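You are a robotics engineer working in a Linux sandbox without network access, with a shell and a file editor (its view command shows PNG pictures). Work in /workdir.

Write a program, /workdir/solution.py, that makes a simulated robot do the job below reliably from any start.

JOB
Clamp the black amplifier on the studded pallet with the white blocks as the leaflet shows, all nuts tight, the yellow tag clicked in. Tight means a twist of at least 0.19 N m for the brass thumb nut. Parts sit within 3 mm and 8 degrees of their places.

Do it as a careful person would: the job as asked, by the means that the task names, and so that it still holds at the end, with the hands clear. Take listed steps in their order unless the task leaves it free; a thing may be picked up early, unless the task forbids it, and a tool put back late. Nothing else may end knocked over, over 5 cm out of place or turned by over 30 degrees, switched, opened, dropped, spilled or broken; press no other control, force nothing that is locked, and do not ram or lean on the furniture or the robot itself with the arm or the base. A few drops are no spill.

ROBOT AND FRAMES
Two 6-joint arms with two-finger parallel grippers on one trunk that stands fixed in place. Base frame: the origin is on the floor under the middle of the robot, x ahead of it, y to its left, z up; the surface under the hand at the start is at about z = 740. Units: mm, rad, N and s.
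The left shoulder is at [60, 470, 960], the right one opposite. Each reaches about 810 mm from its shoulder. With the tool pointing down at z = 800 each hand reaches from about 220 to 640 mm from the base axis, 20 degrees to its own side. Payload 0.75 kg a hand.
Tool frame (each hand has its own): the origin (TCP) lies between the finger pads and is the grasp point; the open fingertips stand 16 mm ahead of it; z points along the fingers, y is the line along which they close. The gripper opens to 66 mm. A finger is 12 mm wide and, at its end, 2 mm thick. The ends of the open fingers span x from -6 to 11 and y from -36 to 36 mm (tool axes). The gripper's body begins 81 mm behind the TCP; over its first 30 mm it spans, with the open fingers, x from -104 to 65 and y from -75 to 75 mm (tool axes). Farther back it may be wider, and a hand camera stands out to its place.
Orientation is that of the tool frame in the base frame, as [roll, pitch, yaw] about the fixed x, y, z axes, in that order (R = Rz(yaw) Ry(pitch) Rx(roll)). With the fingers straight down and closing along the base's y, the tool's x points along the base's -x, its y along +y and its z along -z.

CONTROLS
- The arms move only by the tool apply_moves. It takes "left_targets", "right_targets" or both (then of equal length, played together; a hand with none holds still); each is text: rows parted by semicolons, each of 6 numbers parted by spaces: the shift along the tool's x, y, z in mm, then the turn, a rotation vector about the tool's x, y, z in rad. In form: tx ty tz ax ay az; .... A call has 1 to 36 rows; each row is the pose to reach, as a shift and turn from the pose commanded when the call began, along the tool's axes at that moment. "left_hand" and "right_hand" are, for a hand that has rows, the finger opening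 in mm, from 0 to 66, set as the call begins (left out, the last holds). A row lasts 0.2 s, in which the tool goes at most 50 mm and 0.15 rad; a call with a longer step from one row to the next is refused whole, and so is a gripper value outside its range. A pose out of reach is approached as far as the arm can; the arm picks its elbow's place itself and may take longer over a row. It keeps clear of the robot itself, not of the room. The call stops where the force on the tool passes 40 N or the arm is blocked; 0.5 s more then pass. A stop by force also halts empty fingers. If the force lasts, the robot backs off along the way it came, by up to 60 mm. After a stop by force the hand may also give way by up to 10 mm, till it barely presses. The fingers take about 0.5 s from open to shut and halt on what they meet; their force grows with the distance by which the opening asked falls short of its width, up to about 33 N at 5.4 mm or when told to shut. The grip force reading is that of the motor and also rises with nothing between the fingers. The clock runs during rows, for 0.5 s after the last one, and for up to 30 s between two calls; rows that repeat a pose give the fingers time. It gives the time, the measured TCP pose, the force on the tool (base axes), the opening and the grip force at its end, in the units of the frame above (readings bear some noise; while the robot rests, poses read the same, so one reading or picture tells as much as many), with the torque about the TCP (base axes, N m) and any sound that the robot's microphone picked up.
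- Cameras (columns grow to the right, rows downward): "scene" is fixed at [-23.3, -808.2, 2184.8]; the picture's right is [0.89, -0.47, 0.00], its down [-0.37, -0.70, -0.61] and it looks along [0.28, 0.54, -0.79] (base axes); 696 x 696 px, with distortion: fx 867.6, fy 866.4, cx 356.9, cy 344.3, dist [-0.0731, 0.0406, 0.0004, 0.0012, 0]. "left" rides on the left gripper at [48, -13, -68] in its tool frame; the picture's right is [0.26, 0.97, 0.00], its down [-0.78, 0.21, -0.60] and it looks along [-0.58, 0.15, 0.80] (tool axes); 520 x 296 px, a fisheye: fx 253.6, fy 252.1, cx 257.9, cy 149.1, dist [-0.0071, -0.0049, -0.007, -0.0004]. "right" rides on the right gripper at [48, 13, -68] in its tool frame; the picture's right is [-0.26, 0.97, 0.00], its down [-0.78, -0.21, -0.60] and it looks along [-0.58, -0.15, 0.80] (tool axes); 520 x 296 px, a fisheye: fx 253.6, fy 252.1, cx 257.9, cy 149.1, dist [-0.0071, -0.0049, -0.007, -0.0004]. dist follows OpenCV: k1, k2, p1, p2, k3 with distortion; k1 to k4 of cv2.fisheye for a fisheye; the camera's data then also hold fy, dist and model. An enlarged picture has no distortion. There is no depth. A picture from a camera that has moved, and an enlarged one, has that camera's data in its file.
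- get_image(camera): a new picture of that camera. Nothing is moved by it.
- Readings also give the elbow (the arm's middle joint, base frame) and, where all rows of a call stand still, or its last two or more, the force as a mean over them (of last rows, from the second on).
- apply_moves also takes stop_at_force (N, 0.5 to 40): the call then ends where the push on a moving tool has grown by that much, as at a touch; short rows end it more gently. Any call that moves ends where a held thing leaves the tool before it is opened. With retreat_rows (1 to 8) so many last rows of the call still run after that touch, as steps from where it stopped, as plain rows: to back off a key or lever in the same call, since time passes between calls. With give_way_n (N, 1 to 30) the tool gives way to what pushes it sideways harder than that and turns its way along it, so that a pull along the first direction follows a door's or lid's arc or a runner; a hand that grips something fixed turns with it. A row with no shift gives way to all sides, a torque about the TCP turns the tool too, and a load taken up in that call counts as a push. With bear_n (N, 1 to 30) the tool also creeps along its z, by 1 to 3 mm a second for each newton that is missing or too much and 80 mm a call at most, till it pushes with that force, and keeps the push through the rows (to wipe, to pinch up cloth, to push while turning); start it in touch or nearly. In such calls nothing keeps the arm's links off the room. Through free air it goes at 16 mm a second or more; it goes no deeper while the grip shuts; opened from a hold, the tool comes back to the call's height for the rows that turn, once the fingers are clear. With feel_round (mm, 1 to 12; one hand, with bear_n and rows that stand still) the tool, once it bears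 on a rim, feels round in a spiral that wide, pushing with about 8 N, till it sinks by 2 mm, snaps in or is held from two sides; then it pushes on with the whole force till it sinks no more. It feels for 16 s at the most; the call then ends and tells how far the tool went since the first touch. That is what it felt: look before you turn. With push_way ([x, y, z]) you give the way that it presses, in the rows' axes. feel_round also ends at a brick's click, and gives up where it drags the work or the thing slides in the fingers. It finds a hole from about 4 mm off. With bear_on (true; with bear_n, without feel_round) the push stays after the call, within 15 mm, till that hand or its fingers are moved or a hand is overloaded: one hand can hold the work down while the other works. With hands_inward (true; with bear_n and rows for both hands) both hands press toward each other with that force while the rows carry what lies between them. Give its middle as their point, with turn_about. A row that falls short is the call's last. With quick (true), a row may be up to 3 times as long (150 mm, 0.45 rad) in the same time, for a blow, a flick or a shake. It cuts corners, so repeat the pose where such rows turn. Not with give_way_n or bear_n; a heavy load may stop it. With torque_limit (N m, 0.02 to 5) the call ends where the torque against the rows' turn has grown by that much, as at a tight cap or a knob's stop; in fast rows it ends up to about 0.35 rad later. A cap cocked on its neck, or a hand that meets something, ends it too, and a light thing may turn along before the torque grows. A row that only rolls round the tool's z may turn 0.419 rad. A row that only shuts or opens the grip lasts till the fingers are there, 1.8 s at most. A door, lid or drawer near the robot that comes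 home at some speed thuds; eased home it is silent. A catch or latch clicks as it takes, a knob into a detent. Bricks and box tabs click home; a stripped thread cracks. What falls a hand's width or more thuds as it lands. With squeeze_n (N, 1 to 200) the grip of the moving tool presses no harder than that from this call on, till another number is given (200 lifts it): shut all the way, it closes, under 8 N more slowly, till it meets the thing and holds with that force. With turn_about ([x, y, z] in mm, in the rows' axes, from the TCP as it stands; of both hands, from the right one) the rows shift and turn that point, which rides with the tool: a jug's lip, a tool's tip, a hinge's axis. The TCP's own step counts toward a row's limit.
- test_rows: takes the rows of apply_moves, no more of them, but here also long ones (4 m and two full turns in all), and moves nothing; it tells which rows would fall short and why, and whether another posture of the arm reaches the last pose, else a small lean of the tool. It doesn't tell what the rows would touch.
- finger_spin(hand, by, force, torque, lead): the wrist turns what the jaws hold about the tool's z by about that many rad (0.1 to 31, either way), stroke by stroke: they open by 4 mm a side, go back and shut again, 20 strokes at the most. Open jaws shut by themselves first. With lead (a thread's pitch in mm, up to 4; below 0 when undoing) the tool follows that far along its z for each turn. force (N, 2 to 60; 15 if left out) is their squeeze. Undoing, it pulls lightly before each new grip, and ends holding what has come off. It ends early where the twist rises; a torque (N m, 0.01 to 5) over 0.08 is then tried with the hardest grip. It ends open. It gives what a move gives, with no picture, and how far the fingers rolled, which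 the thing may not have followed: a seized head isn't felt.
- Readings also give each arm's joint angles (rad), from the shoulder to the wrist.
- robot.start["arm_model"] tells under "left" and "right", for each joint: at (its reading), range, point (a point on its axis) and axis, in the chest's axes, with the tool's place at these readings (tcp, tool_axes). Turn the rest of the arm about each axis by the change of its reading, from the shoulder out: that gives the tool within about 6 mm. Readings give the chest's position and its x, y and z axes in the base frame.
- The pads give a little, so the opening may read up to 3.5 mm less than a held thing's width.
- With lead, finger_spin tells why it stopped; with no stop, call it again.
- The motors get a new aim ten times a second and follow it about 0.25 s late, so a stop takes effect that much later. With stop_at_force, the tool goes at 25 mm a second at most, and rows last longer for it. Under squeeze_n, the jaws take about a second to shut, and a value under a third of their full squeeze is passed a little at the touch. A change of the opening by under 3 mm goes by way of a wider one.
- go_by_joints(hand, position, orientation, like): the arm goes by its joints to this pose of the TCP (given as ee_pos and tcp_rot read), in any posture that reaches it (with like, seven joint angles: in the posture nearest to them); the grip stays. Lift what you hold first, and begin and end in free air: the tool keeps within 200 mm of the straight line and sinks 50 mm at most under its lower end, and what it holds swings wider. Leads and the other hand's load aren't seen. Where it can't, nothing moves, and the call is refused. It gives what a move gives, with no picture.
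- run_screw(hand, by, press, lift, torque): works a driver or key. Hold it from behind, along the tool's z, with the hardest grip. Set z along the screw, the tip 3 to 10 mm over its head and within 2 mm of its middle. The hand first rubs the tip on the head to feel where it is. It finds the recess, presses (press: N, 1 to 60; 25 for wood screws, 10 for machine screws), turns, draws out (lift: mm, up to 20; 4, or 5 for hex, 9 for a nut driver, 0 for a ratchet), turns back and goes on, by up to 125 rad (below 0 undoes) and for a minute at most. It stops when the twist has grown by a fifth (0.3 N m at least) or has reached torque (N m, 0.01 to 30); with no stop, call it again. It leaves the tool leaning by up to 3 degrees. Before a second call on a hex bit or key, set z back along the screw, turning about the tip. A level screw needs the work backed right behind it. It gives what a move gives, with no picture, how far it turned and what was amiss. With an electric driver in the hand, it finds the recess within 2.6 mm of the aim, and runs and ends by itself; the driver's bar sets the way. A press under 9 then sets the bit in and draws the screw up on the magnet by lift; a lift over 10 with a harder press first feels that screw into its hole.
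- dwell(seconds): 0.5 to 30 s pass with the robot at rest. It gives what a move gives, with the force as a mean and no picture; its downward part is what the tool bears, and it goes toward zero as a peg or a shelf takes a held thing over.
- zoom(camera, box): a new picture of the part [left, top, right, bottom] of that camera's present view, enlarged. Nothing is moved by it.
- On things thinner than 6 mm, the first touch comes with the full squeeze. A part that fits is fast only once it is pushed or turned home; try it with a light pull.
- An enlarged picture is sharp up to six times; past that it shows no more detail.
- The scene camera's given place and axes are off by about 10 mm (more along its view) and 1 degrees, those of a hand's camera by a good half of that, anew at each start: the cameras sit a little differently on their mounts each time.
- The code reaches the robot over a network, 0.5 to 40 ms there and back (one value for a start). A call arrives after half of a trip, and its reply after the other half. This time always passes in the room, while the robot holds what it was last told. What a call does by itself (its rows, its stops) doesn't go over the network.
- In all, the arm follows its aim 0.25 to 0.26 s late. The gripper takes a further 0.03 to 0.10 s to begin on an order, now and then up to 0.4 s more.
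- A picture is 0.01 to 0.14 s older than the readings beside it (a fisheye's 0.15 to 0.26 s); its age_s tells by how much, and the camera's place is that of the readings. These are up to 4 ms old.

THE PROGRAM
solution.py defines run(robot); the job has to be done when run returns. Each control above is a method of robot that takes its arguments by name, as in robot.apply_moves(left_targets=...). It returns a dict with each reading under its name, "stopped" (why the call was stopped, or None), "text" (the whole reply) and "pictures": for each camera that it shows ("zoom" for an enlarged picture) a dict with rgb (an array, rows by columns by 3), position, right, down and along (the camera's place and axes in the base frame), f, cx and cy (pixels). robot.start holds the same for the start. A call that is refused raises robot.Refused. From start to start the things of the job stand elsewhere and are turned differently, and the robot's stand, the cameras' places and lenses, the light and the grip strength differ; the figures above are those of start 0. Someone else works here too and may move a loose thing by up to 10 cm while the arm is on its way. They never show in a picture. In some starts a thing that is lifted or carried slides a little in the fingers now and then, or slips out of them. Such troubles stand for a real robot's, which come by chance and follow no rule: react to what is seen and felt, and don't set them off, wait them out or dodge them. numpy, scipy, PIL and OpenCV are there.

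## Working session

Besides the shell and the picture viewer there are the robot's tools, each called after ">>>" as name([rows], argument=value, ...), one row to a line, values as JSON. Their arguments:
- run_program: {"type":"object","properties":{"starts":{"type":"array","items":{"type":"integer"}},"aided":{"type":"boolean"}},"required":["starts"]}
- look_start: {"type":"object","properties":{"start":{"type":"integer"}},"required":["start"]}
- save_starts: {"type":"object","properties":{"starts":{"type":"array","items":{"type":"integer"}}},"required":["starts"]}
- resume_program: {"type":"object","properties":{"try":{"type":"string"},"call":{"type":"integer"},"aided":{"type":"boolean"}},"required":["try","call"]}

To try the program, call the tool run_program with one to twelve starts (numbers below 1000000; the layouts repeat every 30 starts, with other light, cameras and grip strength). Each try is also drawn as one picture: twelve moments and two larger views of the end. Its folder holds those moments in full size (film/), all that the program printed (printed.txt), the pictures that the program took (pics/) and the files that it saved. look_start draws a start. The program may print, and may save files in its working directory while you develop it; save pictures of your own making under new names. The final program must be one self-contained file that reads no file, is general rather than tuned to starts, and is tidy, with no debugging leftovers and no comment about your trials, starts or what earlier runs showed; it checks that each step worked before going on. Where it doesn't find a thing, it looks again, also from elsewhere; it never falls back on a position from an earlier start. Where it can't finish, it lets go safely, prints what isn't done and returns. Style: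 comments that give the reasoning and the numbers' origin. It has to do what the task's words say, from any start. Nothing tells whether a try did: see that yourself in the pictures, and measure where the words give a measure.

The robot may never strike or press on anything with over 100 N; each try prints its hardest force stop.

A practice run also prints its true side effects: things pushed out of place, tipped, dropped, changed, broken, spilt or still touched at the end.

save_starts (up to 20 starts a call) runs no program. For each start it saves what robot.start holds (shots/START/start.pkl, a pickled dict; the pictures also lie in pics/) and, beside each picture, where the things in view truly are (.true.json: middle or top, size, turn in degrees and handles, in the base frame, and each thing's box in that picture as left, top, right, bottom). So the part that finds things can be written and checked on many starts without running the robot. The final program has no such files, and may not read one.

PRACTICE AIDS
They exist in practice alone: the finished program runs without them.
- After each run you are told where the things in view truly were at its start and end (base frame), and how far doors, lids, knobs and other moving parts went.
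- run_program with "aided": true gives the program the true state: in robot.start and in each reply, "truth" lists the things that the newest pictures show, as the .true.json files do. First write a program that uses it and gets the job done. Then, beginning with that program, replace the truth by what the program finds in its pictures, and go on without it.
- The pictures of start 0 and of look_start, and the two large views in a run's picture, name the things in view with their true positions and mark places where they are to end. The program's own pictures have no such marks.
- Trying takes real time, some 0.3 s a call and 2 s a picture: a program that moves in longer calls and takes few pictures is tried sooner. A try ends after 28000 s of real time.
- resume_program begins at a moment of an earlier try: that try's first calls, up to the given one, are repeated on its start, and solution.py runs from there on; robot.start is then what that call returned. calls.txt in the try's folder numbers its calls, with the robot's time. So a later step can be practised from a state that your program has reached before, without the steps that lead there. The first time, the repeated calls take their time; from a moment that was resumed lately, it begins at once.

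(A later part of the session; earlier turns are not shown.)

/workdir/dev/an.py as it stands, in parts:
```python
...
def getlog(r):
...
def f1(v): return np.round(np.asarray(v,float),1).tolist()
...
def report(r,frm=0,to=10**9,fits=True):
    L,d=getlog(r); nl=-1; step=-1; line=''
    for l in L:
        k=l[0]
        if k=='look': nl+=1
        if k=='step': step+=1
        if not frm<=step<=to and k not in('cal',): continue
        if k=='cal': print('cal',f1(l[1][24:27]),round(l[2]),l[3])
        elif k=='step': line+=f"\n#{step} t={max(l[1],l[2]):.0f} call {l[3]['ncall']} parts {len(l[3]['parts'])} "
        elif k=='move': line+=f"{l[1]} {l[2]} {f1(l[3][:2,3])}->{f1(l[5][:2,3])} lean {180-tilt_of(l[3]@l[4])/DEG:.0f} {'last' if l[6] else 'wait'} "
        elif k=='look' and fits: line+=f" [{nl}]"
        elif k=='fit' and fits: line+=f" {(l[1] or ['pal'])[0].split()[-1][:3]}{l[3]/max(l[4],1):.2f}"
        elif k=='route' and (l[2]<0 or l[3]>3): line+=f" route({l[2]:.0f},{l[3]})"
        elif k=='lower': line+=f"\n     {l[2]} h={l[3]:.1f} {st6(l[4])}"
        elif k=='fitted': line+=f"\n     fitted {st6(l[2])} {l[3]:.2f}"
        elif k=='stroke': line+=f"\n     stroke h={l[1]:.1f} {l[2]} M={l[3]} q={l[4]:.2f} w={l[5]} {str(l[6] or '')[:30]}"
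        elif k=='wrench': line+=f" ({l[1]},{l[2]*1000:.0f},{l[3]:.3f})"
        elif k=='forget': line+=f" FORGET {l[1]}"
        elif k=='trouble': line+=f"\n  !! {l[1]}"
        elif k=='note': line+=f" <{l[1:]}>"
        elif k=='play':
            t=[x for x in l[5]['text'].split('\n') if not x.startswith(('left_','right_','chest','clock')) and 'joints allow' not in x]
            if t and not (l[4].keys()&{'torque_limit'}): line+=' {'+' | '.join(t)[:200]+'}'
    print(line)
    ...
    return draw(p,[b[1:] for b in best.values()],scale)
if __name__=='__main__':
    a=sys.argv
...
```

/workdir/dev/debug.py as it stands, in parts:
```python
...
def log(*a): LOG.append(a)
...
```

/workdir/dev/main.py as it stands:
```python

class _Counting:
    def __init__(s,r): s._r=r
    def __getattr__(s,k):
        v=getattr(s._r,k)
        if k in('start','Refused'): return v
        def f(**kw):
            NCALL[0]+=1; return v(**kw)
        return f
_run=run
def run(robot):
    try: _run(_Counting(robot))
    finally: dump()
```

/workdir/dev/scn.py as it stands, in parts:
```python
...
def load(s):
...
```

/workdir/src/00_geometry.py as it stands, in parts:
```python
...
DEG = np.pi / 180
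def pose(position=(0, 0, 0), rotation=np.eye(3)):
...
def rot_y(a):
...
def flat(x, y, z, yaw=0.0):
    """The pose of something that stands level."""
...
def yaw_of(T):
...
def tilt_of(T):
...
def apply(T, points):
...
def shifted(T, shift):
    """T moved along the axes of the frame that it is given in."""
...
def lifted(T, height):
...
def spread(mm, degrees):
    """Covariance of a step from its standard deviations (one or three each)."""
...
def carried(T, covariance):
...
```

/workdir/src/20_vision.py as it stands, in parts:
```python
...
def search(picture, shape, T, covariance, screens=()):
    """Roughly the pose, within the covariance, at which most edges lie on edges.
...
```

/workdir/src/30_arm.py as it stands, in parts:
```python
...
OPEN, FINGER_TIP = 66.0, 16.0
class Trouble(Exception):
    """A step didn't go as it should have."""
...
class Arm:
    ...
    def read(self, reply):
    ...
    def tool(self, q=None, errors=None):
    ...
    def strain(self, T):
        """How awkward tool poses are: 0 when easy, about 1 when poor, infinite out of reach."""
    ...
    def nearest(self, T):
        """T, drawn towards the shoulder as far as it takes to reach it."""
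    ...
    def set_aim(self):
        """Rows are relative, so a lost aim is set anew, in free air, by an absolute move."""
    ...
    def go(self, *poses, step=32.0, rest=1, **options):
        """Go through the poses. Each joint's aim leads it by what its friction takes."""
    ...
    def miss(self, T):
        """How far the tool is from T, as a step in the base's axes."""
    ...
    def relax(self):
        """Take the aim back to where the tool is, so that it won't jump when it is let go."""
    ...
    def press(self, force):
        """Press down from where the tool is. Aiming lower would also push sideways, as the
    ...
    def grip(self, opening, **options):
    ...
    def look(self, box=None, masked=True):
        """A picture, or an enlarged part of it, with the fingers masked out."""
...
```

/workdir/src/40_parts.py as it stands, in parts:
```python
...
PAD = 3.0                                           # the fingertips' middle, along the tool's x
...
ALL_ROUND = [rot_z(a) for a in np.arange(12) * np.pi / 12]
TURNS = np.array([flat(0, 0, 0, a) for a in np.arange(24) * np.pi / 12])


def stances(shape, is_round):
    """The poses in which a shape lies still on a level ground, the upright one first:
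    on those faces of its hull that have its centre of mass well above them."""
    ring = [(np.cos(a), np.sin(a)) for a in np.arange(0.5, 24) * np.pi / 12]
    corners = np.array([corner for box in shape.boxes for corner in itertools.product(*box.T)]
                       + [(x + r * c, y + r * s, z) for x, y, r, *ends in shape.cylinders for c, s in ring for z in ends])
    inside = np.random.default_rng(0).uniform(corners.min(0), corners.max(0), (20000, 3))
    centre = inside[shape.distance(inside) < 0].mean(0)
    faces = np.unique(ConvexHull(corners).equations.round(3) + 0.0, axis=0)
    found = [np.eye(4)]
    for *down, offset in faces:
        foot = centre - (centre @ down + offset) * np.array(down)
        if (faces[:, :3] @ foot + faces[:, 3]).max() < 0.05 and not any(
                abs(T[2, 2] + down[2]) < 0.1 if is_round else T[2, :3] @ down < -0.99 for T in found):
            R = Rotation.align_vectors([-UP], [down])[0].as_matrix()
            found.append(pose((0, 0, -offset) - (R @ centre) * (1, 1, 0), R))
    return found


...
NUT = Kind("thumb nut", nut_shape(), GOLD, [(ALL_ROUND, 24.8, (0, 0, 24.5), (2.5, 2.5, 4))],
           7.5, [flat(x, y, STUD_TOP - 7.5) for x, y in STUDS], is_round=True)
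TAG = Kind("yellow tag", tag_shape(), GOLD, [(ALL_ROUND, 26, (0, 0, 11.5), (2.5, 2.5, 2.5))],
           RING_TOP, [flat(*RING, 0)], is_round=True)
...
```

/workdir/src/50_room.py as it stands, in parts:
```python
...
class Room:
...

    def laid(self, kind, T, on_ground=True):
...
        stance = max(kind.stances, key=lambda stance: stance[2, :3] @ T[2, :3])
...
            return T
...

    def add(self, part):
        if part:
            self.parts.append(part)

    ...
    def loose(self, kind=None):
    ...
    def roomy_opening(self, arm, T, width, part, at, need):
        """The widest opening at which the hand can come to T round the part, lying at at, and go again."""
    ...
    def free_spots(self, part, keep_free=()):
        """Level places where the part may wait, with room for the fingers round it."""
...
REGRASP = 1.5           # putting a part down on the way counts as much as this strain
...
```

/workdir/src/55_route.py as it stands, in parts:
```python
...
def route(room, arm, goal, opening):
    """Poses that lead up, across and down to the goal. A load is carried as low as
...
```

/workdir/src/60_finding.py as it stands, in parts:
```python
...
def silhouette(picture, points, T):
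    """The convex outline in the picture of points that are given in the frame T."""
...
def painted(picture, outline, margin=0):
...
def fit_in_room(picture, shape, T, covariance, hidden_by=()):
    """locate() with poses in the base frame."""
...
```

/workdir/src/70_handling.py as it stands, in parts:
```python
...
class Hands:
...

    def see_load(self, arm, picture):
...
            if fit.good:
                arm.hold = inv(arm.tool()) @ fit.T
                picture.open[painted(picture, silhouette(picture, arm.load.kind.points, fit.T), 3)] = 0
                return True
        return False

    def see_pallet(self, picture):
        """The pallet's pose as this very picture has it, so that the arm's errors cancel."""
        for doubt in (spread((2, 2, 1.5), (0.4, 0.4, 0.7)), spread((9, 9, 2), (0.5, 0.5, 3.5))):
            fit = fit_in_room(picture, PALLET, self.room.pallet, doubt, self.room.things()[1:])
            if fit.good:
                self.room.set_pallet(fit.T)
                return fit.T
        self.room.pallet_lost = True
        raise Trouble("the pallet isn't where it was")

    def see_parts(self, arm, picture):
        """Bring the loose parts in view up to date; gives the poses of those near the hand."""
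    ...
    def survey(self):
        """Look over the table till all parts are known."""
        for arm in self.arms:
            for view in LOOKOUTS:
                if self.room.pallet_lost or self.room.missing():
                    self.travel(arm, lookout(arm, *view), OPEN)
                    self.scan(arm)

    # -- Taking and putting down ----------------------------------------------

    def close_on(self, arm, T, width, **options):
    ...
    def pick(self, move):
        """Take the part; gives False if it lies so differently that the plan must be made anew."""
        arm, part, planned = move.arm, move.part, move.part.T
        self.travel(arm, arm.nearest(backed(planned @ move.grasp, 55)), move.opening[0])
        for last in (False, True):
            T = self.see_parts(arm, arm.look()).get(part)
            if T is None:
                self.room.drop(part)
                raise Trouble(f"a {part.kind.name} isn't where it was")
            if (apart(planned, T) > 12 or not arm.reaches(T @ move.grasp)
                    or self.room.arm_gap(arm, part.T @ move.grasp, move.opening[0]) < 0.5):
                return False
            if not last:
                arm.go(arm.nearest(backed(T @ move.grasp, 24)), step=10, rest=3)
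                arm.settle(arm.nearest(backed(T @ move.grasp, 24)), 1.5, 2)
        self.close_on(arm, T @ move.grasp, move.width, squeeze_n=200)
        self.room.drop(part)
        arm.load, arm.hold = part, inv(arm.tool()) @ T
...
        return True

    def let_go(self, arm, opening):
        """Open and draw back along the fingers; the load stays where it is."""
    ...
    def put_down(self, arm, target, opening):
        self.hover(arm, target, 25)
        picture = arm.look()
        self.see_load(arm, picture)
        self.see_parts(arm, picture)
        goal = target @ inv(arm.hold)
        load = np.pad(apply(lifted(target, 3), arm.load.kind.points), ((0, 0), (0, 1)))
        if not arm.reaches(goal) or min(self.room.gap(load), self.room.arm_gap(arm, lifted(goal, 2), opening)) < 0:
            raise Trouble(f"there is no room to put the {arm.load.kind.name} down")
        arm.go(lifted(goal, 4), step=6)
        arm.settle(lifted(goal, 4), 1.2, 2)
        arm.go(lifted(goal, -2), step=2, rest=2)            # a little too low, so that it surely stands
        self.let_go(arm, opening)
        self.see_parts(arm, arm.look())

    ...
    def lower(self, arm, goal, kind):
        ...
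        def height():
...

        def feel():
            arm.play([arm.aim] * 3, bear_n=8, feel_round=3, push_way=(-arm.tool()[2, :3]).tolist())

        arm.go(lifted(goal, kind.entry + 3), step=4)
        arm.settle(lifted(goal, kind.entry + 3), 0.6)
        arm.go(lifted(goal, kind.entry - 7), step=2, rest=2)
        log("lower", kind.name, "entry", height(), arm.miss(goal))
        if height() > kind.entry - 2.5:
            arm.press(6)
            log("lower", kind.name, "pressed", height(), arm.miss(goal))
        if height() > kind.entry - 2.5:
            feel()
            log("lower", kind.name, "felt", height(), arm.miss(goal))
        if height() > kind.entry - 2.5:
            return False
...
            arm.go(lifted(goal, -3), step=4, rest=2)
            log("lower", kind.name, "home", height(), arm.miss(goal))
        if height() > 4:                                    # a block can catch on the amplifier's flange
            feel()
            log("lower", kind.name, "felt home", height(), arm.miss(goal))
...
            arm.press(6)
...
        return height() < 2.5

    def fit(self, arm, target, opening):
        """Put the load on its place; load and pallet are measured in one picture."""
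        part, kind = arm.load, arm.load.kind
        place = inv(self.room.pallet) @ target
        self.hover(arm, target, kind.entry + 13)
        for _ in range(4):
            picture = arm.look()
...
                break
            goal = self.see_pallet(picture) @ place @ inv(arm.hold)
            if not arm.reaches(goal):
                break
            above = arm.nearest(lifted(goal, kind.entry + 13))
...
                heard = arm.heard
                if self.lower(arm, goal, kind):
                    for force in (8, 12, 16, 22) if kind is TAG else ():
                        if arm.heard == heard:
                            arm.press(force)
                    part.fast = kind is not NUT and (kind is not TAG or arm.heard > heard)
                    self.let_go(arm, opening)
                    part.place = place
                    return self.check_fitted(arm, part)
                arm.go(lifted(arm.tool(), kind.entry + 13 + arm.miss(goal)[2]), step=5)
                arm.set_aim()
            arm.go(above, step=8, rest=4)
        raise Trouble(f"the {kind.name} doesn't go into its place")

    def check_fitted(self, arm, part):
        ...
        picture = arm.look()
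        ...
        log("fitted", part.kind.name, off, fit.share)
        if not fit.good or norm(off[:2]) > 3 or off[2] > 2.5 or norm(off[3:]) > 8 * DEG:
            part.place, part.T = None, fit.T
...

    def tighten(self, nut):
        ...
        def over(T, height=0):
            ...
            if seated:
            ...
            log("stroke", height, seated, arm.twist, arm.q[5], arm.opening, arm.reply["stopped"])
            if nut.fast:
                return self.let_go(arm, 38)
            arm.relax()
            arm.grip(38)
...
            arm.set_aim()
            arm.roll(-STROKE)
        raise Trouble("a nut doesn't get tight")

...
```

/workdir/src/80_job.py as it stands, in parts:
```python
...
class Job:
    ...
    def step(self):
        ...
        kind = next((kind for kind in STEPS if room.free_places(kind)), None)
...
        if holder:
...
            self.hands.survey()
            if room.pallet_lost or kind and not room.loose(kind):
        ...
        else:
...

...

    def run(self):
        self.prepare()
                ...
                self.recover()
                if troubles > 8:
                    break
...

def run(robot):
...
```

```bash
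cd /workdir; cat > dev/ed.py <<'E'
def sub(f,a,b):
    f='/workdir/src/'+f; s=open(f).read(); assert s.count(a)==1,(f,a,s.count(a)); open(f,'w').write(s.replace(a,b))
def between(f,a,b,new):
    """replace from the start of a up to (not including) b"""
    f='/workdir/src/'+f; s=open(f).read(); assert s.count(a)==1,(f,a,s.count(a)); i=s.index(a); j=s.index(b,i+1) if b else len(s); open(f,'w').write(s[:i]+new+s[j:])
E
cd dev; python - <<'E'
from ed import *
sub('40_parts.py',"for a in np.arange(24) * np.pi / 12]\n    corners","for a in np.arange(0.5, 24) * np.pi / 12]\n    corners")
between('50_room.py','    def laid(','    def add(','''    def laid(self, kind, T, on_ground=True):
        """T, made to lie level in the nearest of the kind's stances, unless it is perched on something."""
        if kind.is_round and abs(T[2, 2]) < 0.9:
            T = T @ flat(0, 0, 0, np.arctan2(T[2, 1], T[2, 0]))
        stance = max(kind.stances, key=lambda stance: stance[2, :3] @ T[2, :3])
        level, ground = T @ inv(stance), self.ground(apply(T, kind.middle))
        if tilt_of(level) > 6 * DEG or level[2, 3] > ground + 7:
            return T
        return flat(*level[:2, 3], ground if on_ground else level[2, 3], yaw_of(level)) @ stance

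''')
f='70_handling.py'
between(f,'    def see_load(','    def see_pallet(','''    def see_load(self, arm, picture):
        """Measure how the load lies in the fingers: it can slide, and swing between the pads."""
        pads = pose((PAD, 0, FINGER_TIP - 4))
        for scale, swings in ((1, [0]), (3, [0]), (3, (-15, 15, -30, 30, -45, 45, -60, 60))):
            holds = [pads @ pose(rotation=rot_y(swing * DEG)) @ inv(pads) @ arm.hold for swing in swings]
            doubt = spread((2 * scale, 1, 2 * scale), (1.5, 3 * scale, 2))
            fit = max((fit_in_room(picture, arm.load.kind.shape, arm.tool() @ hold, carried(inv(hold), doubt))
                       for hold in holds), key=lambda fit: fit.share)
            if fit.good:
                arm.hold = inv(arm.tool()) @ fit.T
                picture.open[painted(picture, silhouette(picture, arm.load.kind.points, fit.T), 3)] = 0
                return True
        return False

''')
sub(f,"arm.go(arm.nearest(lifted(arm.tool(), 25)), step=8)","arm.go(arm.nearest(lifted(arm.tool(), max(25, part.kind.entry + 6))), step=8)")
sub(f,'''        self.see_parts(arm, arm.look())

    # -- Fitting''','''        self.see_parts(arm, arm.look())

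    def set_aside(self, arm):
        """Put the load down as it lies in the fingers, upright if that can be done."""
        room, part = self.room, arm.load
        spots = room.free_spots(part)
        spots = spots[np.argsort(norm(spots - arm.tool()[:3, 3], axis=1))[:40]]
        targets = np.array([shifted(turn @ stance, spot) for stance in part.kind.stances for spot in spots for turn in TURNS])
        cost = (arm.strain(targets @ inv(arm.hold)) + 0.003 * norm(targets[:, :3, 3] - arm.tool()[:3, 3], axis=1)
                + 2 * REGRASP * (targets[:, 2, 2] < 0.99))
        for target in targets[np.argsort(cost)[:min(400, np.isfinite(cost).sum())]]:
            opening = room.roomy_opening(arm, target @ inv(arm.hold), round(arm.opening) + 2, part, target, 0)
            if opening:
                return self.put_down(arm, target, opening)
        raise Trouble(f"there is no place to put the {part.kind.name} down")

    # -- Fitting''')
between(f,'        if height() > kind.entry - 2.5:\n            return False','    def fit(','''        if height() > kind.entry - 2.5:
            return False
        if height() > 1:
            arm.go(lifted(goal, -3), step=4, rest=2)
            log("lower", kind.name, "home", height(), arm.miss(goal))
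        if height() > 4:                                    # a block can catch on the amplifier's flange
            feel()
            log("lower", kind.name, "felt home", height(), arm.miss(goal))
        if height() > 2:
            arm.press(6)
            log("lower", kind.name, "pressed home", height(), arm.miss(goal))
        return height() < 2.5

''')
sub(f,'''            self.see_load(arm, picture)
            goal = self.see_pallet(picture) @ place @ inv(arm.hold)
''','''            if not self.see_load(arm, picture):
                break
            goal = self.see_pallet(picture) @ place @ inv(arm.hold)
''')
sub(f,"if norm(arm.miss(above)) < 4 and norm(arm.miss(above)[3:]) < 0.05:","if norm(arm.miss(above)[:2]) < 8 and norm(arm.miss(above)[3:]) < 0.08:")
sub(f,"norm(off[:3]) > 3 or","norm(off[:2]) > 3 or off[2] > 2.5 or")
sub(f,'''            arm.grip(38)
            if nut.fast:
                return self.let_go(arm, 38)
            arm.set_aim()
''','''            if nut.fast:
                return self.let_go(arm, 38)
            arm.relax()
            arm.grip(38)
            log("note", "open", arm.miss(over(fit.T))[:3].round(1))
            arm.set_aim()
''')
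f='80_job.py'
sub(f,'''        if room.pallet_lost or kind and not room.loose(kind):
''','''        holder = next((arm for arm in self.arms if arm.load), None)
        if holder:
            self.hands.set_aside(holder)
        elif room.pallet_lost or kind and not room.loose(kind):
''')
sub(f,"if room.pallet_lost or not room.loose(kind):","if room.pallet_lost or kind and not room.loose(kind):")
between(f,'        for arm in self.arms:\n            if arm.load and arm.opening','    def run(','''        for arm in self.arms:
            if arm.load and arm.grip(0) and arm.opening < arm.load.kind.widths.min() - 4:
                log("note", "lost", arm.load.kind.name, arm.tool()[:3, 3].round())
                arm.load = None
            if arm.load is None and arm.tool()[2, 3] < self.room.table + 110:
                self.hands.let_go(arm, min(OPEN, arm.opening + 14))

''')
sub(f,"troubles > 5","troubles > 8")
E
cd ..; dev/build.sh dev/main.py; cd dev; python -c "
from lib import *
print(NUT.stances[1],TAG.stances[1])"
```

```text
[[ 0.29 -0.   -0.96 18.23]
 [ 0.    1.   -0.    0.06]
 [ 0.96  0.    0.29  5.98]
 [ 0.    0.    0.    1.  ]] [[ 0.   -0.   -1.    7.94]
 [ 0.    1.   -0.   -0.01]
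 [ 1.    0.    0.   12.89]
 [ 0.    0.    0.    1.  ]]
```

>>> run_program(starts=[32,33,34,35,36,37], aided=true)

```text
start 32: the program ran to its end; ended at 1637 s after 945 calls; force stops 0; side effects: amp nut2 is still touched; picture: runs/021_start32/film.png
truly, at the start (base frame, mm): studded pallet middle [397.0, -7.0, 762.0], turned -90.0 degrees; blue rest middle [292.0, 278.0, 749.0], turned 146.0 degrees; blue rest middle [317.0, 181.0, 749.0], turned 101.0 degrees; black amplifier middle [466.0, 308.0, 754.0], turned 42.0 degrees; white clamp block middle [453.0, -276.0, 749.0], turned 169.0 degrees; white clamp block middle [346.0, -223.0, 749.0], turned 97.0 degrees; white clamp block middle [583.0, -273.0, 749.0], turned -134.0 degrees; white clamp block middle [292.0, -251.0, 749.0], turned -12.0 degrees; brass thumb nut middle [403.0, -338.0, 754.0], turned 143.0 degrees; brass thumb nut middle [525.0, -195.0, 754.0], turned -129.0 degrees; brass thumb nut middle [661.0, -261.0, 754.0], turned -133.0 degrees; brass thumb nut middle [464.0, -204.0, 754.0], turned 133.0 degrees; yellow code tag middle [578.0, 117.0, 748.0], turned 179.0 degrees
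truly, at the end (base frame, mm): studded pallet middle [375.0, -5.0, 762.0], turned -92.0 degrees; blue rest middle [372.0, -67.0, 761.0], turned -93.0 degrees; blue rest middle [378.0, 69.0, 761.0], turned 87.0 degrees; black amplifier middle [375.0, 2.0, 775.0], turned -92.0 degrees; white clamp block middle [421.0, 42.0, 761.0], turned 87.0 degrees; white clamp block middle [417.0, -42.0, 761.0], turned 89.0 degrees; white clamp block middle [333.0, 45.0, 761.0], turned -92.0 degrees; white clamp block middle [330.0, -38.0, 761.0], turned -92.0 degrees; brass thumb nut middle [328.0, 46.0, 784.0], turned 73.0 degrees; brass thumb nut middle [423.0, -42.0, 784.0], turned 161.0 degrees; brass thumb nut middle [225.0, -409.0, 990.0], turned 106.0 degrees; brass thumb nut middle [324.0, -38.0, 784.0], turned 123.0 degrees; yellow code tag middle [578.0, 117.0, 748.0], turned 179.0 degrees; box of nitrile gloves middle [621.0, -570.0, 1064.0], turned -90.0 degrees
Trouble: the right arm was stopped: stopped in row 2 (right hand): the held thing left the tool; the commanded pose is now the measured one
Trouble: a nut has left its stud
Trouble: a thumb nut isn't where it was
Trouble: the thumb nut doesn't go into its place
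Trouble: there is no room to put the thumb nut down
Trouble: the thumb nut doesn't go into its place
Trouble: the thumb nut doesn't go into its place
Trouble: the thumb nut doesn't go into its place
Trouble: the thumb nut doesn't go into its place

start 33: the program ran to its end; ended at 1325 s after 699 calls; force stops 0; side effects: none; picture: runs/021_start33/film.png
truly, at the start (base frame, mm): studded pallet middle [360.0, -116.0, 762.0], turned -90.0 degrees; blue rest middle [309.0, 214.0, 749.0], turned 138.0 degrees; blue rest middle [303.0, 105.0, 749.0], turned -133.0 degrees; black amplifier middle [449.0, 144.0, 754.0], turned -170.0 degrees; white clamp block middle [488.0, -316.0, 749.0], turned 122.0 degrees; white clamp block middle [423.0, -363.0, 749.0], turned -137.0 degrees; white clamp block middle [569.0, -333.0, 749.0], turned 156.0 degrees; white clamp block middle [477.0, -443.0, 749.0], turned 160.0 degrees; brass thumb nut middle [320.0, -353.0, 754.0], turned -149.0 degrees; brass thumb nut middle [269.0, -327.0, 754.0], turned -96.0 degrees; brass thumb nut middle [578.0, -230.0, 754.0], turned 57.0 degrees; brass thumb nut middle [546.0, -134.0, 754.0], turned -128.0 degrees; yellow code tag middle [610.0, -132.0, 748.0], turned 7.0 degrees; box of nitrile gloves middle [621.0, -670.0, 1064.0], turned -90.0 degrees
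truly, at the end (base frame, mm): studded pallet middle [362.0, -50.0, 762.0], turned -97.0 degrees; blue rest middle [355.0, -111.0, 761.0], turned -97.0 degrees; blue rest middle [371.0, 24.0, 761.0], turned 83.0 degrees; black amplifier middle [363.0, -44.0, 775.0], turned -97.0 degrees; white clamp block middle [401.0, -91.0, 761.0], turned 81.0 degrees; white clamp block middle [315.0, -81.0, 761.0], turned -97.0 degrees; white clamp block middle [411.0, -7.0, 761.0], turned 83.0 degrees; white clamp block middle [325.0, 4.0, 761.0], turned -97.0 degrees; brass thumb nut middle [455.0, -59.0, 766.0], turned 92.0 degrees; brass thumb nut middle [407.0, -91.0, 790.0], turned -74.0 degrees; brass thumb nut middle [319.0, 4.0, 784.0], turned -4.0 degrees; brass thumb nut middle [546.0, -134.0, 754.0], turned -128.0 degrees; yellow code tag middle [610.0, -132.0, 748.0], turned 7.0 degrees
Trouble: the white block doesn't go into its place
Trouble: the right fingers closed to 19.4 mm instead of 24.8
Trouble: a nut has left its stud
Trouble: a thumb nut isn't where it was
Trouble: a nut has left its stud
Trouble: a thumb nut doesn't sit right
Trouble: a thumb nut isn't where it was
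Trouble: the thumb nut doesn't go into its place
Trouble: a thumb nut isn't where it was

start 34: the program ran to its end; ended at 2468 s after 1776 calls; force stops 0; side effects: none; picture: runs/021_start34/film.png
truly, at the start (base frame, mm): studded pallet middle [431.0, -106.0, 762.0], turned -1.0 degrees; blue rest middle [482.0, 231.0, 749.0], turned -20.0 degrees; blue rest middle [371.0, 117.0, 749.0], turned 89.0 degrees; black amplifier middle [519.0, 112.0, 754.0], turned -167.0 degrees; white clamp block middle [620.0, -335.0, 749.0], turned -179.0 degrees; white clamp block middle [360.0, -395.0, 749.0], turned -73.0 degrees; white clamp block middle [422.0, -289.0, 749.0], turned 2.0 degrees; white clamp block middle [352.0, -311.0, 749.0], turned -76.0 degrees; brass thumb nut middle [545.0, -363.0, 754.0], turned 15.0 degrees; brass thumb nut middle [419.0, -369.0, 754.0], turned -138.0 degrees; brass thumb nut middle [618.0, -238.0, 754.0], turned 129.0 degrees; brass thumb nut middle [427.0, -424.0, 754.0], turned 24.0 degrees; yellow code tag middle [572.0, 208.0, 748.0], turned -130.0 degrees
truly, at the end (base frame, mm): studded pallet middle [427.0, -83.0, 762.0], turned 19.0 degrees; blue rest middle [261.0, -145.0, 750.0], turned -159.0 degrees; blue rest middle [485.0, -63.0, 761.0], turned 19.0 degrees; black amplifier middle [323.0, -122.0, 770.0], turned 21.0 degrees; white clamp block middle [365.0, -58.0, 762.0], turned -177.0 degrees; white clamp block middle [395.0, -141.0, 762.0], turned 21.0 degrees; white clamp block middle [445.0, -30.0, 761.0], turned -162.0 degrees; white clamp block middle [475.0, -113.0, 761.0], turned 19.0 degrees; brass thumb nut middle [524.0, -263.0, 750.0], turned 164.0 degrees;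 brass thumb nut middle [444.0, -25.0, 784.0], turned -126.0 degrees; brass thumb nut middle [618.0, -238.0, 754.0], turned 129.0 degrees; brass thumb nut middle [477.0, -118.0, 784.0], turned -69.0 degrees; yellow code tag middle [572.0, 208.0, 748.0], turned -130.0 degrees
Trouble: the right fingers closed to 0.0 mm instead of 24.8
Trouble: a nut doesn't get tight
Trouble: the right arm was stopped: stopped in row 11 (right hand): the held thing left the tool; the commanded pose is now the measured one
Trouble: a nut doesn't get tight
Trouble: the pallet isn't where it was
Trouble: the right fingers closed to 0.0 mm instead of 24.8
Trouble: the pallet isn't where it was
Trouble: the right fingers closed to 0.0 mm instead of 54
Trouble: the right fingers closed to 0.0 mm instead of 54

start 35: the program ran to its end; ended at 1907 s after 1076 calls; force stops 0; side effects: none; picture: runs/021_start35/film.png
truly, at the start (base frame, mm): studded pallet middle [432.0, 91.0, 762.0], turned -88.0 degrees; blue rest middle [669.0, 397.0, 749.0], turned 45.0 degrees; blue rest middle [305.0, 304.0, 749.0], turned -17.0 degrees; black amplifier middle [497.0, 405.0, 754.0], turned -152.0 degrees; white clamp block middle [584.0, -137.0, 749.0], turned -94.0 degrees; white clamp block middle [524.0, -125.0, 749.0], turned 86.0 degrees; white clamp block middle [291.0, -108.0, 749.0], turned 110.0 degrees; white clamp block middle [465.0, -118.0, 749.0], turned 145.0 degrees; brass thumb nut middle [407.0, -243.0, 754.0], turned 148.0 degrees; brass thumb nut middle [463.0, -201.0, 754.0], turned 16.0 degrees; brass thumb nut middle [626.0, 147.0, 754.0], turned 72.0 degrees; brass thumb nut middle [558.0, -210.0, 754.0], turned -139.0 degrees; yellow code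 tag middle [557.0, 288.0, 748.0], turned 167.0 degrees
truly, at the end (base frame, mm): studded pallet middle [391.0, 133.0, 762.0], turned -92.0 degrees; blue rest middle [389.0, 71.0, 761.0], turned -92.0 degrees; blue rest middle [393.0, 207.0, 761.0], turned 88.0 degrees; black amplifier middle [391.0, 139.0, 775.0], turned -92.0 degrees; white clamp block middle [346.0, 100.0, 761.0], turned -92.0 degrees; white clamp block middle [436.0, 179.0, 761.0], turned 87.0 degrees; white clamp block middle [433.0, 96.0, 761.0], turned 87.0 degrees; white clamp block middle [349.0, 183.0, 761.0], turned -92.0 degrees; brass thumb nut middle [340.0, 100.0, 784.0], turned 130.0 degrees; brass thumb nut middle [442.0, 180.0, 790.0], turned 58.0 degrees; brass thumb nut middle [438.0, 96.0, 784.0], turned 73.0 degrees; brass thumb nut middle [344.0, 184.0, 784.0], turned -72.0 degrees; yellow code tag middle [557.0, 288.0, 748.0], turned 167.0 degrees; box of nitrile gloves middle [671.0, -470.0, 1064.0], turned -90.0 degrees
Trouble: a blue rest isn't where it was
Trouble: a thumb nut doesn't sit right
Trouble: a thumb nut isn't where it was
Trouble: no thumb nut is found
Trouble: no thumb nut is found
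Trouble: no thumb nut is found
Trouble: no thumb nut is found
Trouble: no thumb nut is found
Trouble: no thumb nut is found

start 36: the program ran to its end; ended at 986 s after 471 calls; force stops 0; side effects: none; picture: runs/021_start36/film.png
truly, at the start (base frame, mm): studded pallet middle [437.0, 56.0, 762.0], turned -89.0 degrees; blue rest middle [367.0, 352.0, 749.0], turned -59.0 degrees; blue rest middle [713.0, 351.0, 749.0], turned -113.0 degrees; black amplifier middle [547.0, 312.0, 754.0], turned -96.0 degrees; white clamp block middle [317.0, -151.0, 749.0], turned -34.0 degrees; white clamp block middle [404.0, -172.0, 749.0], turned -2.0 degrees; white clamp block middle [481.0, -225.0, 749.0], turned -175.0 degrees; white clamp block middle [448.0, -280.0, 749.0], turned -21.0 degrees; brass thumb nut middle [632.0, -9.0, 754.0], turned 109.0 degrees; brass thumb nut middle [303.0, -295.0, 754.0], turned -126.0 degrees; brass thumb nut middle [539.0, -127.0, 754.0], turned -130.0 degrees; brass thumb nut middle [591.0, -177.0, 754.0], turned -75.0 degrees; yellow code tag middle [634.0, 135.0, 748.0], turned -111.0 degrees
truly, at the end (base frame, mm): studded pallet middle [391.0, 74.0, 762.0], turned -85.0 degrees; blue rest middle [396.0, 13.0, 761.0], turned -86.0 degrees; blue rest middle [385.0, 149.0, 761.0], turned 94.0 degrees; black amplifier middle [390.0, 82.0, 775.0], turned -85.0 degrees; white clamp block middle [317.0, -151.0, 749.0], turned -34.0 degrees; white clamp block middle [431.0, 126.0, 761.0], turned 94.0 degrees; white clamp block middle [349.0, 35.0, 761.0], turned -86.0 degrees; white clamp block middle [343.0, 119.0, 761.0], turned -85.0 degrees; brass thumb nut middle [632.0, -9.0, 754.0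], turned 109.0 degrees; brass thumb nut middle [303.0, -295.0, 754.0], turned -126.0 degrees; brass thumb nut middle [539.0, -127.0, 754.0], turned -130.0 degrees; brass thumb nut middle [591.0, -177.0, 754.0], turned -75.0 degrees; yellow code tag middle [634.0, 135.0, 748.0], turned -111.0 degrees
Trouble: the white block doesn't go into its place
Trouble: there is no room to put the white block down
Trouble: no way is found to move a white block
Trouble: no way is found to move a white block
Trouble: no way is found to move a white block
Trouble: no way is found to move a white block
Trouble: no way is found to move a white block
Trouble: no way is found to move a white block
Trouble: no way is found to move a white block

start 37: the program ran to its end; ended at 1057 s after 504 calls; force stops 0; side effects: none; picture: runs/021_start37/film.png
truly, at the start (base frame, mm): studded pallet middle [447.0, -7.0, 762.0], turned -90.0 degrees; blue rest middle [350.0, 273.0, 749.0], turned 151.0 degrees; blue rest middle [341.0, 181.0, 749.0], turned 77.0 degrees; black amplifier middle [492.0, 242.0, 754.0], turned -77.0 degrees; white clamp block middle [309.0, -255.0, 749.0], turned -146.0 degrees; white clamp block middle [457.0, -268.0, 749.0], turned -8.0 degrees; white clamp block middle [603.0, -203.0, 749.0], turned -42.0 degrees; white clamp block middle [322.0, -329.0, 749.0], turned 0.0 degrees; brass thumb nut middle [620.0, 9.0, 754.0], turned -48.0 degrees; brass thumb nut middle [501.0, -205.0, 754.0], turned -66.0 degrees; brass thumb nut middle [393.0, -188.0, 754.0], turned 164.0 degrees; brass thumb nut middle [559.0, -313.0, 754.0], turned 97.0 degrees; yellow code tag middle [620.0, 240.0, 748.0], turned 86.0 degrees
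truly, at the end (base frame, mm): studded pallet middle [373.0, -24.0, 762.0], turned -88.0 degrees; blue rest middle [375.0, -85.0, 761.0], turned -87.0 degrees; blue rest middle [370.0, 51.0, 761.0], turned 92.0 degrees; black amplifier middle [373.0, -16.0, 775.0], turned -88.0 degrees; white clamp block middle [327.0, 24.0, 761.0], turned -88.0 degrees; white clamp block middle [446.0, 22.0, 759.0], turned -91.0 degrees; white clamp block middle [414.0, 22.0, 778.0], turned -88.0 degrees; white clamp block middle [418.0, -57.0, 761.0], turned 92.0 degrees; brass thumb nut middle [620.0, 9.0, 754.0], turned -48.0 degrees; brass thumb nut middle [501.0, -205.0, 754.0], turned -66.0 degrees; brass thumb nut middle [303.0, -206.0, 754.0], turned 163.0 degrees; brass thumb nut middle [559.0, -313.0, 754.0], turned 97.0 degrees; yellow code tag middle [620.0, 240.0, 748.0], turned 86.0 degrees
Trouble: the white block doesn't go into its place
Trouble: a white block isn't where it was
Trouble: a white block doesn't sit right
Trouble: a white block isn't where it was
Trouble: no white block is found
Trouble: no white block is found
Trouble: no white block is found
Trouble: no white block is found
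Trouble: no white block is found
```

```bash
cd /workdir/dev; sed -i 's/line+=f" <{l\[1:\]}>"/line+=" <"+" ".join(str(x) for x in l[1:])+">"/' an.py; python an.py start32 8 16 | cut -c1-330
```

```text
cal [396.8, -1.0, 751.7] 65 22

#8 t=556 call 276 parts 12 thumb nut right [527.4, -194.9]->[445.8, -43.1] lean 0 last  [78] nut0.00 nut0.00 nut0.73 [79] nut0.00 nut0.00 nut0.80 [80] nut0.71 pal0.99
     entry h=0.6 [-0.3, 0.0, -0.6, 0.1, -0.0, -0.0] [81] pal0.99 nut0.80
     fitted [-0.2, 0.2, -1.0, -0.1, -0.1, 0.0] 0.80
#9 t=598 call 300 parts 12  [82] pal0.95 nut0.67
     stroke h=25.1 False M=0.11 q=2.59 w=23.7  <open [ 0.2 -0.5  0.3]> [83] pal0.94 nut0.65
     stroke h=24.5 False M=0.08 q=2.59 w=24.0  <open [-0.  -0.4  2.2]> [84] pal0.94 nut0.62
     stroke h=23.7 False M=0.06 q=2.60 w=23.9  <open [0.9 0.4 2.5]> [85] pal0.97 nut0.67
     stroke h=23.4 False M=0.09 q=2.59 w=24.3  <open [0.8 1.1 1.2]> [86] pal0.96 nut0.70
     stroke h=22.9 False M=0.08 q=2.59 w=24.4  <open [2.5 1.1 0.3]> [87] pal0.94 nut0.66
     stroke h=22.3 False M=0.08 q=2.59 w=24.3  <open [ 2.3 -0.1  1.8]> [88] pal0.93 nut0.71
     stroke h=21.5 False M=0.1 q=2.59 w=23.7  <open [1.4 0.1 1.1]> [89] pal0.94 nut0.67
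     stroke h=20.8 True M=-0.2 q=0.36 w=22.6 stopped in row 10 (right hand) <open [ 3.1 -1.4 -1. ]> [90] pal0.95 nut0.68 (0.21,8,-2.583) (0.16,13,-2.580) (0.22,11,-2.553) (0.05,4,-2.538) (0.11,8,-2.517) (0.08,12,-2.496) (0.17,11,-2.470) (0.17,13,-2.447) (0.19,15,-2.424) (0.21,11,-2.395) (0.17,15,-2.391) (0.2,16,-2.367) (0.3,11,-
     stroke h=20.1 False M=0.36 q=-2.23 w=23.3  <open [ 0.2 -0.3  1.1]> [91] pal0.93 nut0.70
     stroke h=20.1 True M=-0.02 q=-1.64 w=5.3 stopped in row 3 (right hand): <open [-11.2   8.7  -6. ]> [92] pal0.94 nut0.78 (0.08,8,-2.583) (0.08,9,-2.559) (0.13,9,-2.534) (0.15,12,-2.512) (0.18,12,-2.487) (0.15,9,-2.459) (0.2,8,-2.433) (0.23,16,-2.416) (0.18,8,-2.400) (0.2,10,-2.377) (0.25,18,-2.360) (0.24,10,-2.344) (0.23,11,
  !! the right arm was stopped: stopped in row 2 (right hand): the held thing left the tool; the commanded pose is now the measured one
#10 t=804 call 444 parts 12  [93] pal0.93 nut0.71
     stroke h=20.2 True M=-0.05 q=-0.13 w=1.3 stopped in row 7 (right hand): <open [-0.   2.1  1.3]> [94] pal0.94 nut0.74
  !! a nut has left its stud
#11 t=828 call 462 parts 12 thumb nut right [465.7, -204.0]->[331.1, -38.6] lean 0 last  [95] nut0.75 [96] nut0.75 [97] nut0.66 pal0.98
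     entry h=2.7 [-0.6, -0.4, -2.7, 0.1, 0.1, -0.1]
     home h=-2.3 [-0.1, -0.3, 2.3, 0.1, -0.0, -0.1] [98] pal0.98 nut0.71
     fitted [0.4, 0.2, -0.0, 0.0, 0.0, 0.0] 0.71
#12 t=861 call 481 parts 12  [99] pal0.99 nut0.80
     stroke h=23.5 False M=0.06 q=2.59 w=23.9  <open [-0.4 -0.8  0.2]> [100] pal1.00 nut0.82
     stroke h=22.4 False M=0.07 q=2.59 w=23.6  <open [0.7 0.  0.8]> [101] pal1.00 nut0.78
     stroke h=21.4 False M=0.1 q=2.59 w=23.7  <open [0.7 3.4 0.9]> [102] pal0.99 nut0.82
     stroke h=20.5 False M=0.08 q=2.59 w=23.8  <open [0.1 1.3 1.3]> [103] pal0.99 nut0.79
     stroke h=19.9 False M=0.12 q=2.59 w=24.0  <open [-0.6  0.6  0.6]> [104] pal0.99 nut0.74
     stroke h=19.1 False M=0.08 q=2.59 w=24.3  <open [-1.7 -0.7 -0.5]> [105] pal0.99 nut0.74
     stroke h=18.2 False M=0.13 q=2.59 w=24.1  <open [0.2 2.6 0.9]> [106] pal0.99 nut0.79
     stroke h=17.4 True M=-0.09 q=-0.53 w=23.9 stopped in row 12 (right hand) <open [ 0.  -1.4  0.3]> [107] pal0.99 nut0.78 (0.18,13,-2.588) (0.22,10,-2.560) (0.2,11,-2.553) (0.24,10,-2.527) (0.24,11,-2.520) (0.24,12,-2.513) (0.25,13,-2.506) (0.26,13,-2.498) (0.27,14,-2.491) (0.33,15,-2.484) (0.34,16,-2.477) (0.35,15,-2.468) (0.
     stroke h=17.2 False M=0.34 q=-2.36 w=23.6 
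#13 t=1037 call 584 parts 12 thumb nut right [429.7, -42.2]->[330.6, 39.8] lean 0 last  [108] nut0.60 nut0.54
  !! a thumb nut isn't where it was
#14 t=1045 call 586 parts 11 thumb nut right [403.6, -339.1]->[426.7, -47.1] lean 15 last  route(-6,4) [109] nut0.83 [110] nut0.83 route(-1,8) [111] nut0.71 pal0.98
     entry h=12.2 [-1.8, -0.8, -12.2, -0.2, 0.8, 0.0]
     pressed h=13.2 [-1.7, -1.3, -13.2, -0.4, 0.8, 0.0] {the right tool went since the first touch: [1.0, 3.5, -0.1]}
     felt h=12.5 [-3.4, -4.1, -12.5, 0.1, 0.2, 1.1] [112] nut0.57 nut0.73 pal0.99 [113] nut0.82 pal0.99
     entry h=13.3 [0.8, -4.6, -13.3, -0.7, 1.0, -0.3]
     pressed h=12.7 [0.9, -4.9, -12.7, -1.0, 0.7, -0.2] {the right tool went since the first touch: [-0.7, -1.0, -0.7]}
     felt h=11.8 [2.2, -4.2, -11.8, -1.3, 0.3, -0.7] [114] nut0.29 nut0.56 nut0.31 nut0.59 nut0.31 nut0.52 nut0.53 nut0.49 nut0.59 nut0.55
  !! the thumb nut doesn't go into its place
#15 t=1146 call 626 parts 10  [115] nut0.33 nut0.80
  !! there is no room to put the thumb nut down
#16 t=1152 call 629 parts 10  [116] nut0.83 [117] nut0.91
```

```bash
cd /workdir/dev; nproc; cat > an2.py <<'E'
from an import *
import re
def rep(r,frm=0,to=10**9):
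    L,d=getlog(r); step=-1; line=''; nl=-1; w=[]
    for l in L:
        k=l[0]
        if k=='look': nl+=1
        if k=='step': step+=1
        if not frm<=step<=to: continue
        if k=='step': line+=f"\n#{step} t={max(l[1],l[2]):.0f} c{l[3]['ncall']} p{nl+1} "
        elif k=='move': line+=f"{l[1].split()[-1]} {l[2][0]} {l[3][:2,3].round().astype(int).tolist()}>{l[5][:2,3].round().astype(int).tolist()} ln{180-tilt_of(l[3]@l[4])/DEG:.0f} {'' if l[6] else 'wait'} "
        elif k=='route' and l[2]<-3: line+=f" route({l[2]:.0f})"
        elif k=='lower': line+=f" {l[2]}={l[3]:.1f}({l[4][0]:.1f},{l[4][1]:.1f})"
        elif k=='fitted': line+=f" FIT{f1(l[2][:3])}{norm(l[2][3:])/DEG:.0f}d {l[3]:.2f}"
        elif k=='stroke':
            if w: line+=f" W{len(w)}:{max(w):.2f}"; w=[]
            line+=f" s{l[1]:.1f}"+(f"!{l[4]:.1f}" if l[6] else '')+(f"w{l[5]}" if l[5]<22 else '')
        elif k=='wrench': w.append(l[1])
        elif k=='forget': line+=f" FORGET {l[1]}"
        elif k=='trouble': line+=f"\n  !! {l[1][:90]}"
        elif k=='note' and l[1]!='open': line+=" <"+" ".join(str(x) for x in l[1:])+">"
        elif k=='play':
            m=re.search(r'first touch: (\[.*?\])',l[5]['text'])
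            if m: line+=' {'+m.group(1)+'}'
            if l[5]['stopped'] and 'bear_n' in l[4] and 'sank' not in l[5]['stopped']: line+='{'+l[5]['stopped'][28:80]+'}'
            if 'heard' in l[5]['text']: line+=' {'+re.search(r'heard.*',l[5]['text']).group(0)+'}'
    print(r,line)
if __name__=='__main__':
    rep(sys.argv[1],*[int(x) for x in sys.argv[2:]])
E
for s in 33 34; do python an2.py start$s; done
```

```text
2
start33 
#0 t=230 c98 p47 rest l [301, 102]>[354, -44] ln0   entry=3.0(0.1,0.4) home=0.6(-0.8,0.4) FIT[-0.5, 0.2, -1.2]1d 0.93
#1 t=275 c124 p51 rest l [306, 212]>[264, -3] ln0 wait 
#2 t=315 c144 p55 rest r [264, -3]>[353, -180] ln0   entry=4.1(-1.1,0.5) home=-2.6(-0.3,0.0) FIT[0.2, 1.2, -2.7]1d 0.91
#3 t=352 c163 p59 amplifier l [446, 139]>[353, -112] ln22   entry=5.3(0.7,-1.9) home=5.1(-0.7,1.7) {[-0.7, 1.7, -3.8]} felt home=-0.3(0.3,1.3) FIT[-0.1, -0.5, 0.5]1d 0.81
#4 t=419 c191 p63 block r [479, -319]>[393, -147] ln0   entry=31.9(-1.3,-0.7) pressed=28.3(0.8,1.3) home=0.5(-0.4,0.3) FIT[0.2, -0.3, 0.0]0d 0.94
#5 t=462 c216 p67 block r [557, -338]>[393, -63] ln0   entry=30.8(-1.6,-0.9) pressed=30.8(-1.3,-1.1) {[-2.8, -1.0, -31.8]} felt=-0.1(1.0,0.3) FIT[0.0, 0.7, -0.2]0d 0.95
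#6 t=511 c240 p71 block r [414, -366]>[306, -147] ln8   entry=25.6(-0.5,-0.6) home=10.8(-0.4,0.0) {[-0.4, -0.1, 0.3]} felt home=11.6(0.3,-0.4) pressed home=11.6(0.3,-0.2) entry=24.5(0.7,0.1) home=10.4(-0.2,-0.4) {[-0.2, -0.1, 0.5]} felt home=11.4(0.4,-0.7) pressed home=10.5(1.3,-1.1) entry=26.3(0.7,-0.3) home=11.0(-0.9,-1.1) {[0.0, -1.3, -11.2]} felt home=0.1(-0.8,0.4) FIT[-0.0, 0.1, 1.0]2d 0.95
#7 t=612 c285 p78 block r [464, -446]>[306, -61] ln22   entry=25.8(0.3,0.3) home=15.5(-0.2,0.3) felt home=12.9(-0.3,0.2) pressed home=12.9(-0.3,0.2) entry=25.8(-0.8,-0.1) home=12.0(-0.2,-0.4) felt home=10.3(0.2,0.0) pressed home=10.3(0.2,0.0) entry=26.4(-0.2,0.1) home=9.3(0.3,1.0) felt home=8.4(0.1,0.4) pressed home=8.4(0.1,0.4) entry=26.0(-0.1,-0.5) home=7.7(-0.2,0.0) felt home=6.4(0.4,0.4) pressed home=6.4(0.4,0.4)
  !! the white block doesn't go into its place
#8 t=740 c340 p84 
#9 t=760 c350 p86 block r [257, 3]>[303, -64] ln0   entry=26.1(-0.6,-0.3) home=0.6(-0.6,-0.0) FIT[-0.3, 0.6, -0.3]0d 0.86
#10 t=795 c369 p90 nut r [569, -233]>[297, -64] ln0   entry=2.1(-0.4,0.5) home=-2.2(-0.9,0.5) FIT[0.3, -0.0, -0.0]0d 0.69
#11 t=835 c394 p94  s22.9 s22.3 s21.4 s20.4 s19.6 s18.9 s17.8 W25:0.11 s17.3 s17.4!2.1w0.0 W25:0.36 s17.2 s17.0!-2.2 W25:0.32 s16.8 s17.0!-0.4w0.1
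  !! the right fingers closed to 19.4 mm instead of 24.8
#12 t=1111 c587 p108  s16.4!1.7w0.5
  !! a nut has left its stud
#13 t=1141 c604 p110 nut l [307, -28]>[307, -28] ln0  
  !! a thumb nut isn't where it was
#14 t=1156 c608 p111 nut r [310, -355]>[405, -38] ln0   entry=1.5(0.3,0.5) home=1.6(-0.6,-0.6) FIT[-0.5, 0.3, -1.0]0d 0.67
#15 t=1200 c632 p116 
  !! a nut has left its stud
#16 t=1213 c638 p117 nut r [259, -328]>[400, -93] ln0   entry=2.2(-0.2,0.7) home=-1.9(-0.2,0.7) FIT[-0.7, -0.3, -1.0]0d 0.60
  !! a thumb nut doesn't sit right
#17 t=1251 c659 p121 nut r [400, -94]>[400, -93] ln0  
  !! a thumb nut isn't where it was
#18 t=1255 c661 p122 nut r [411, -10]>[400, -93] ln0  
  !! the thumb nut doesn't go into its place
#19 t=1289 c681 p128 
#20 t=1307 c692 p130 nut r [449, -61]>[401, -93] ln0  
  !! a thumb nut isn't where it was
start34 
#0 t=207 c91 p43 rest l [377, 115]>[320, -16] ln0 wait 
#1 t=256 c112 p47 rest r [320, -16]>[494, -109] ln0   entry=3.9(0.1,-0.1) home=-1.2(0.2,0.2) FIT[-0.1, 0.6, -1.8]0d 0.94
#2 t=294 c134 p51 rest l [489, 229]>[320, -16] ln0 wait 
#3 t=335 c154 p55 rest r [321, -17]>[358, -107] ln0   entry=3.0(-0.1,0.4) home=-0.3(-1.2,-0.5) FIT[-0.5, -1.1, -1.3]1d 0.96
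#4 t=378 c177 p59 amplifier l [522, 108]>[345, 140] ln0 wait 
#5 t=420 c199 p63 amplifier r [346, 140]>[427, -107] ln30   entry=5.1(0.2,-0.6) home=5.2(-1.0,-1.6) {[-1.0, 0.2, -0.7]} felt home=4.5(-0.4,-1.3) pressed home=3.8(0.0,-1.1) entry=4.8(-0.3,0.6) home=4.5(-2.6,-0.5) {[1.0, -0.6, -0.7]} felt home=3.9(-3.8,0.0) pressed home=3.6(-3.0,1.7) entry=5.8(-0.4,0.1) home=5.0(-2.2,-0.4) {[3.0, 0.7, -1.2]} felt home=3.2(-5.3,-0.6) pressed home=-0.8(-3.7,-0.2) FIT[-0.3, -0.1, 0.3]1d 0.81
#6 t=549 c252 p70 block r [623, -339]>[381, -61] ln0   entry=26.5(0.5,-0.3) home=0.4(0.2,-0.8) FIT[0.4, 0.6, -0.2]0d 0.91
#7 t=596 c277 p74 block r [362, -397]>[378, -149] ln8   entry=26.3(-0.0,-0.7) home=0.5(-0.4,0.1) FIT[0.4, 0.3, 0.7]0d 0.93
#8 t=632 c297 p78 block r [425, -292]>[465, -64] ln0   entry=25.8(-0.4,0.8) home=0.5(-0.6,-0.3) FIT[0.5, 0.4, -0.2]0d 0.93
#9 t=684 c326 p84 block r [353, -312]>[463, -153] ln8   entry=26.8(0.1,-0.1) home=10.5(-0.4,-0.7) {[-1.1, -0.4, -11.3]} felt home=0.1(0.3,-0.1) FIT[0.2, 0.5, 0.6]0d 0.93
#10 t=730 c348 p88 nut r [420, -371]>[465, -60] ln0   entry=2.9(-0.1,-0.2) home=0.6(-0.4,-0.5) FIT[0.1, 0.0, -1.0]0d 0.76
#11 t=762 c367 p92  s23.6 s22.6 s21.7 s20.8 s20.1 s19.3 s18.4 s17.4!-1.1 W25:0.25 s17.2 s17.0!-2.4 W25:0.31 s17.1 s17.1!-2.4 W25:0.39 s17.2 s17.0!0.0w0.1
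  !! the right fingers closed to 0.0 mm instead of 24.8
#12 t=1041 c576 p107  s17.0!-1.9 W25:0.28 s17.1 s17.0!-2.3 W25:0.34 s17.2 s17.2!-1.8 W25:0.35 s17.1 s16.9!-2.3 W25:0.33 s17.1 s17.2!-2.2 W25:0.31 s17.0 s17.1!-2.2 W25:0.31 s17.1 s17.0!-2.2 W25:0.31 s17.2 s17.1!-2.2 W25:0.29 s17.2
  !! a nut doesn't get tight
#13 t=1390 c920 p123  s17.2!-2.2 W25:0.29 s17.0 s16.9!-2.2 W25:0.28 s17.1 s17.2!-2.2 W25:0.27 s17.3 s17.1!-2.2 W25:0.31 s16.9 s17.1!-0.1 W25:0.30 s16.9 s17.0!-2.2 W25:0.26 s17.2 s17.2!-2.5 W25:0.28 s17.0 s17.0!-1.1w0.0 W21:0.42 s17.1w21.4
#14 t=1738 c1259 p139 nut r [546, -367]>[427, -143] ln0  
  !! the right arm was stopped: stopped in row 11 (right hand): the held thing left the tool; t <lost thumb nut [ 454. -190.  827.]>
#15 t=1765 c1274 p141 nut r [429, -427]>[427, -143] ln0   entry=1.9(-0.5,-0.3) home=-0.6(0.2,-1.4) FIT[-0.3, 0.4, -0.4]0d 0.76
#16 t=1799 c1293 p145  s23.6 s23.0 s22.4 s21.3 s20.4 s19.8 s18.9 s18.1!-0.6 W25:0.25 s17.7 s17.5!-2.0 W25:0.30 s17.4 s17.4!-2.2 W25:0.32 s17.3 s17.4!-1.9 W25:0.30 s17.3 s17.3w12.8
  !! a nut doesn't get tight
#17 t=2120 c1531 p161 
  !! the pallet isn't where it was
#18 t=2128 c1537 p162 
#19 t=2141 c1541 p163  s17.7!-1.9w21.9 W25:0.31 s17.6 s17.5!-1.9 W25:0.33 s17.5 s17.5!-1.4w15.4 W25:0.28 s18.7 s18.3w20.2
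  !! the right fingers closed to 0.0 mm instead of 24.8
#20 t=2327 c1694 p171 
#21 t=2352 c1708 p173 
  !! the pallet isn't where it was
#22 t=2380 c1725 p175 
#23 t=2389 c1728 p176 
#24 t=2414 c1741 p178 
#25 t=2432 c1753 p180 
  !! the right fingers closed to 0.0 mm instead of 54
#26 t=2447 c1764 p181 
  !! the right fingers closed to 0.0 mm instead of 54
```

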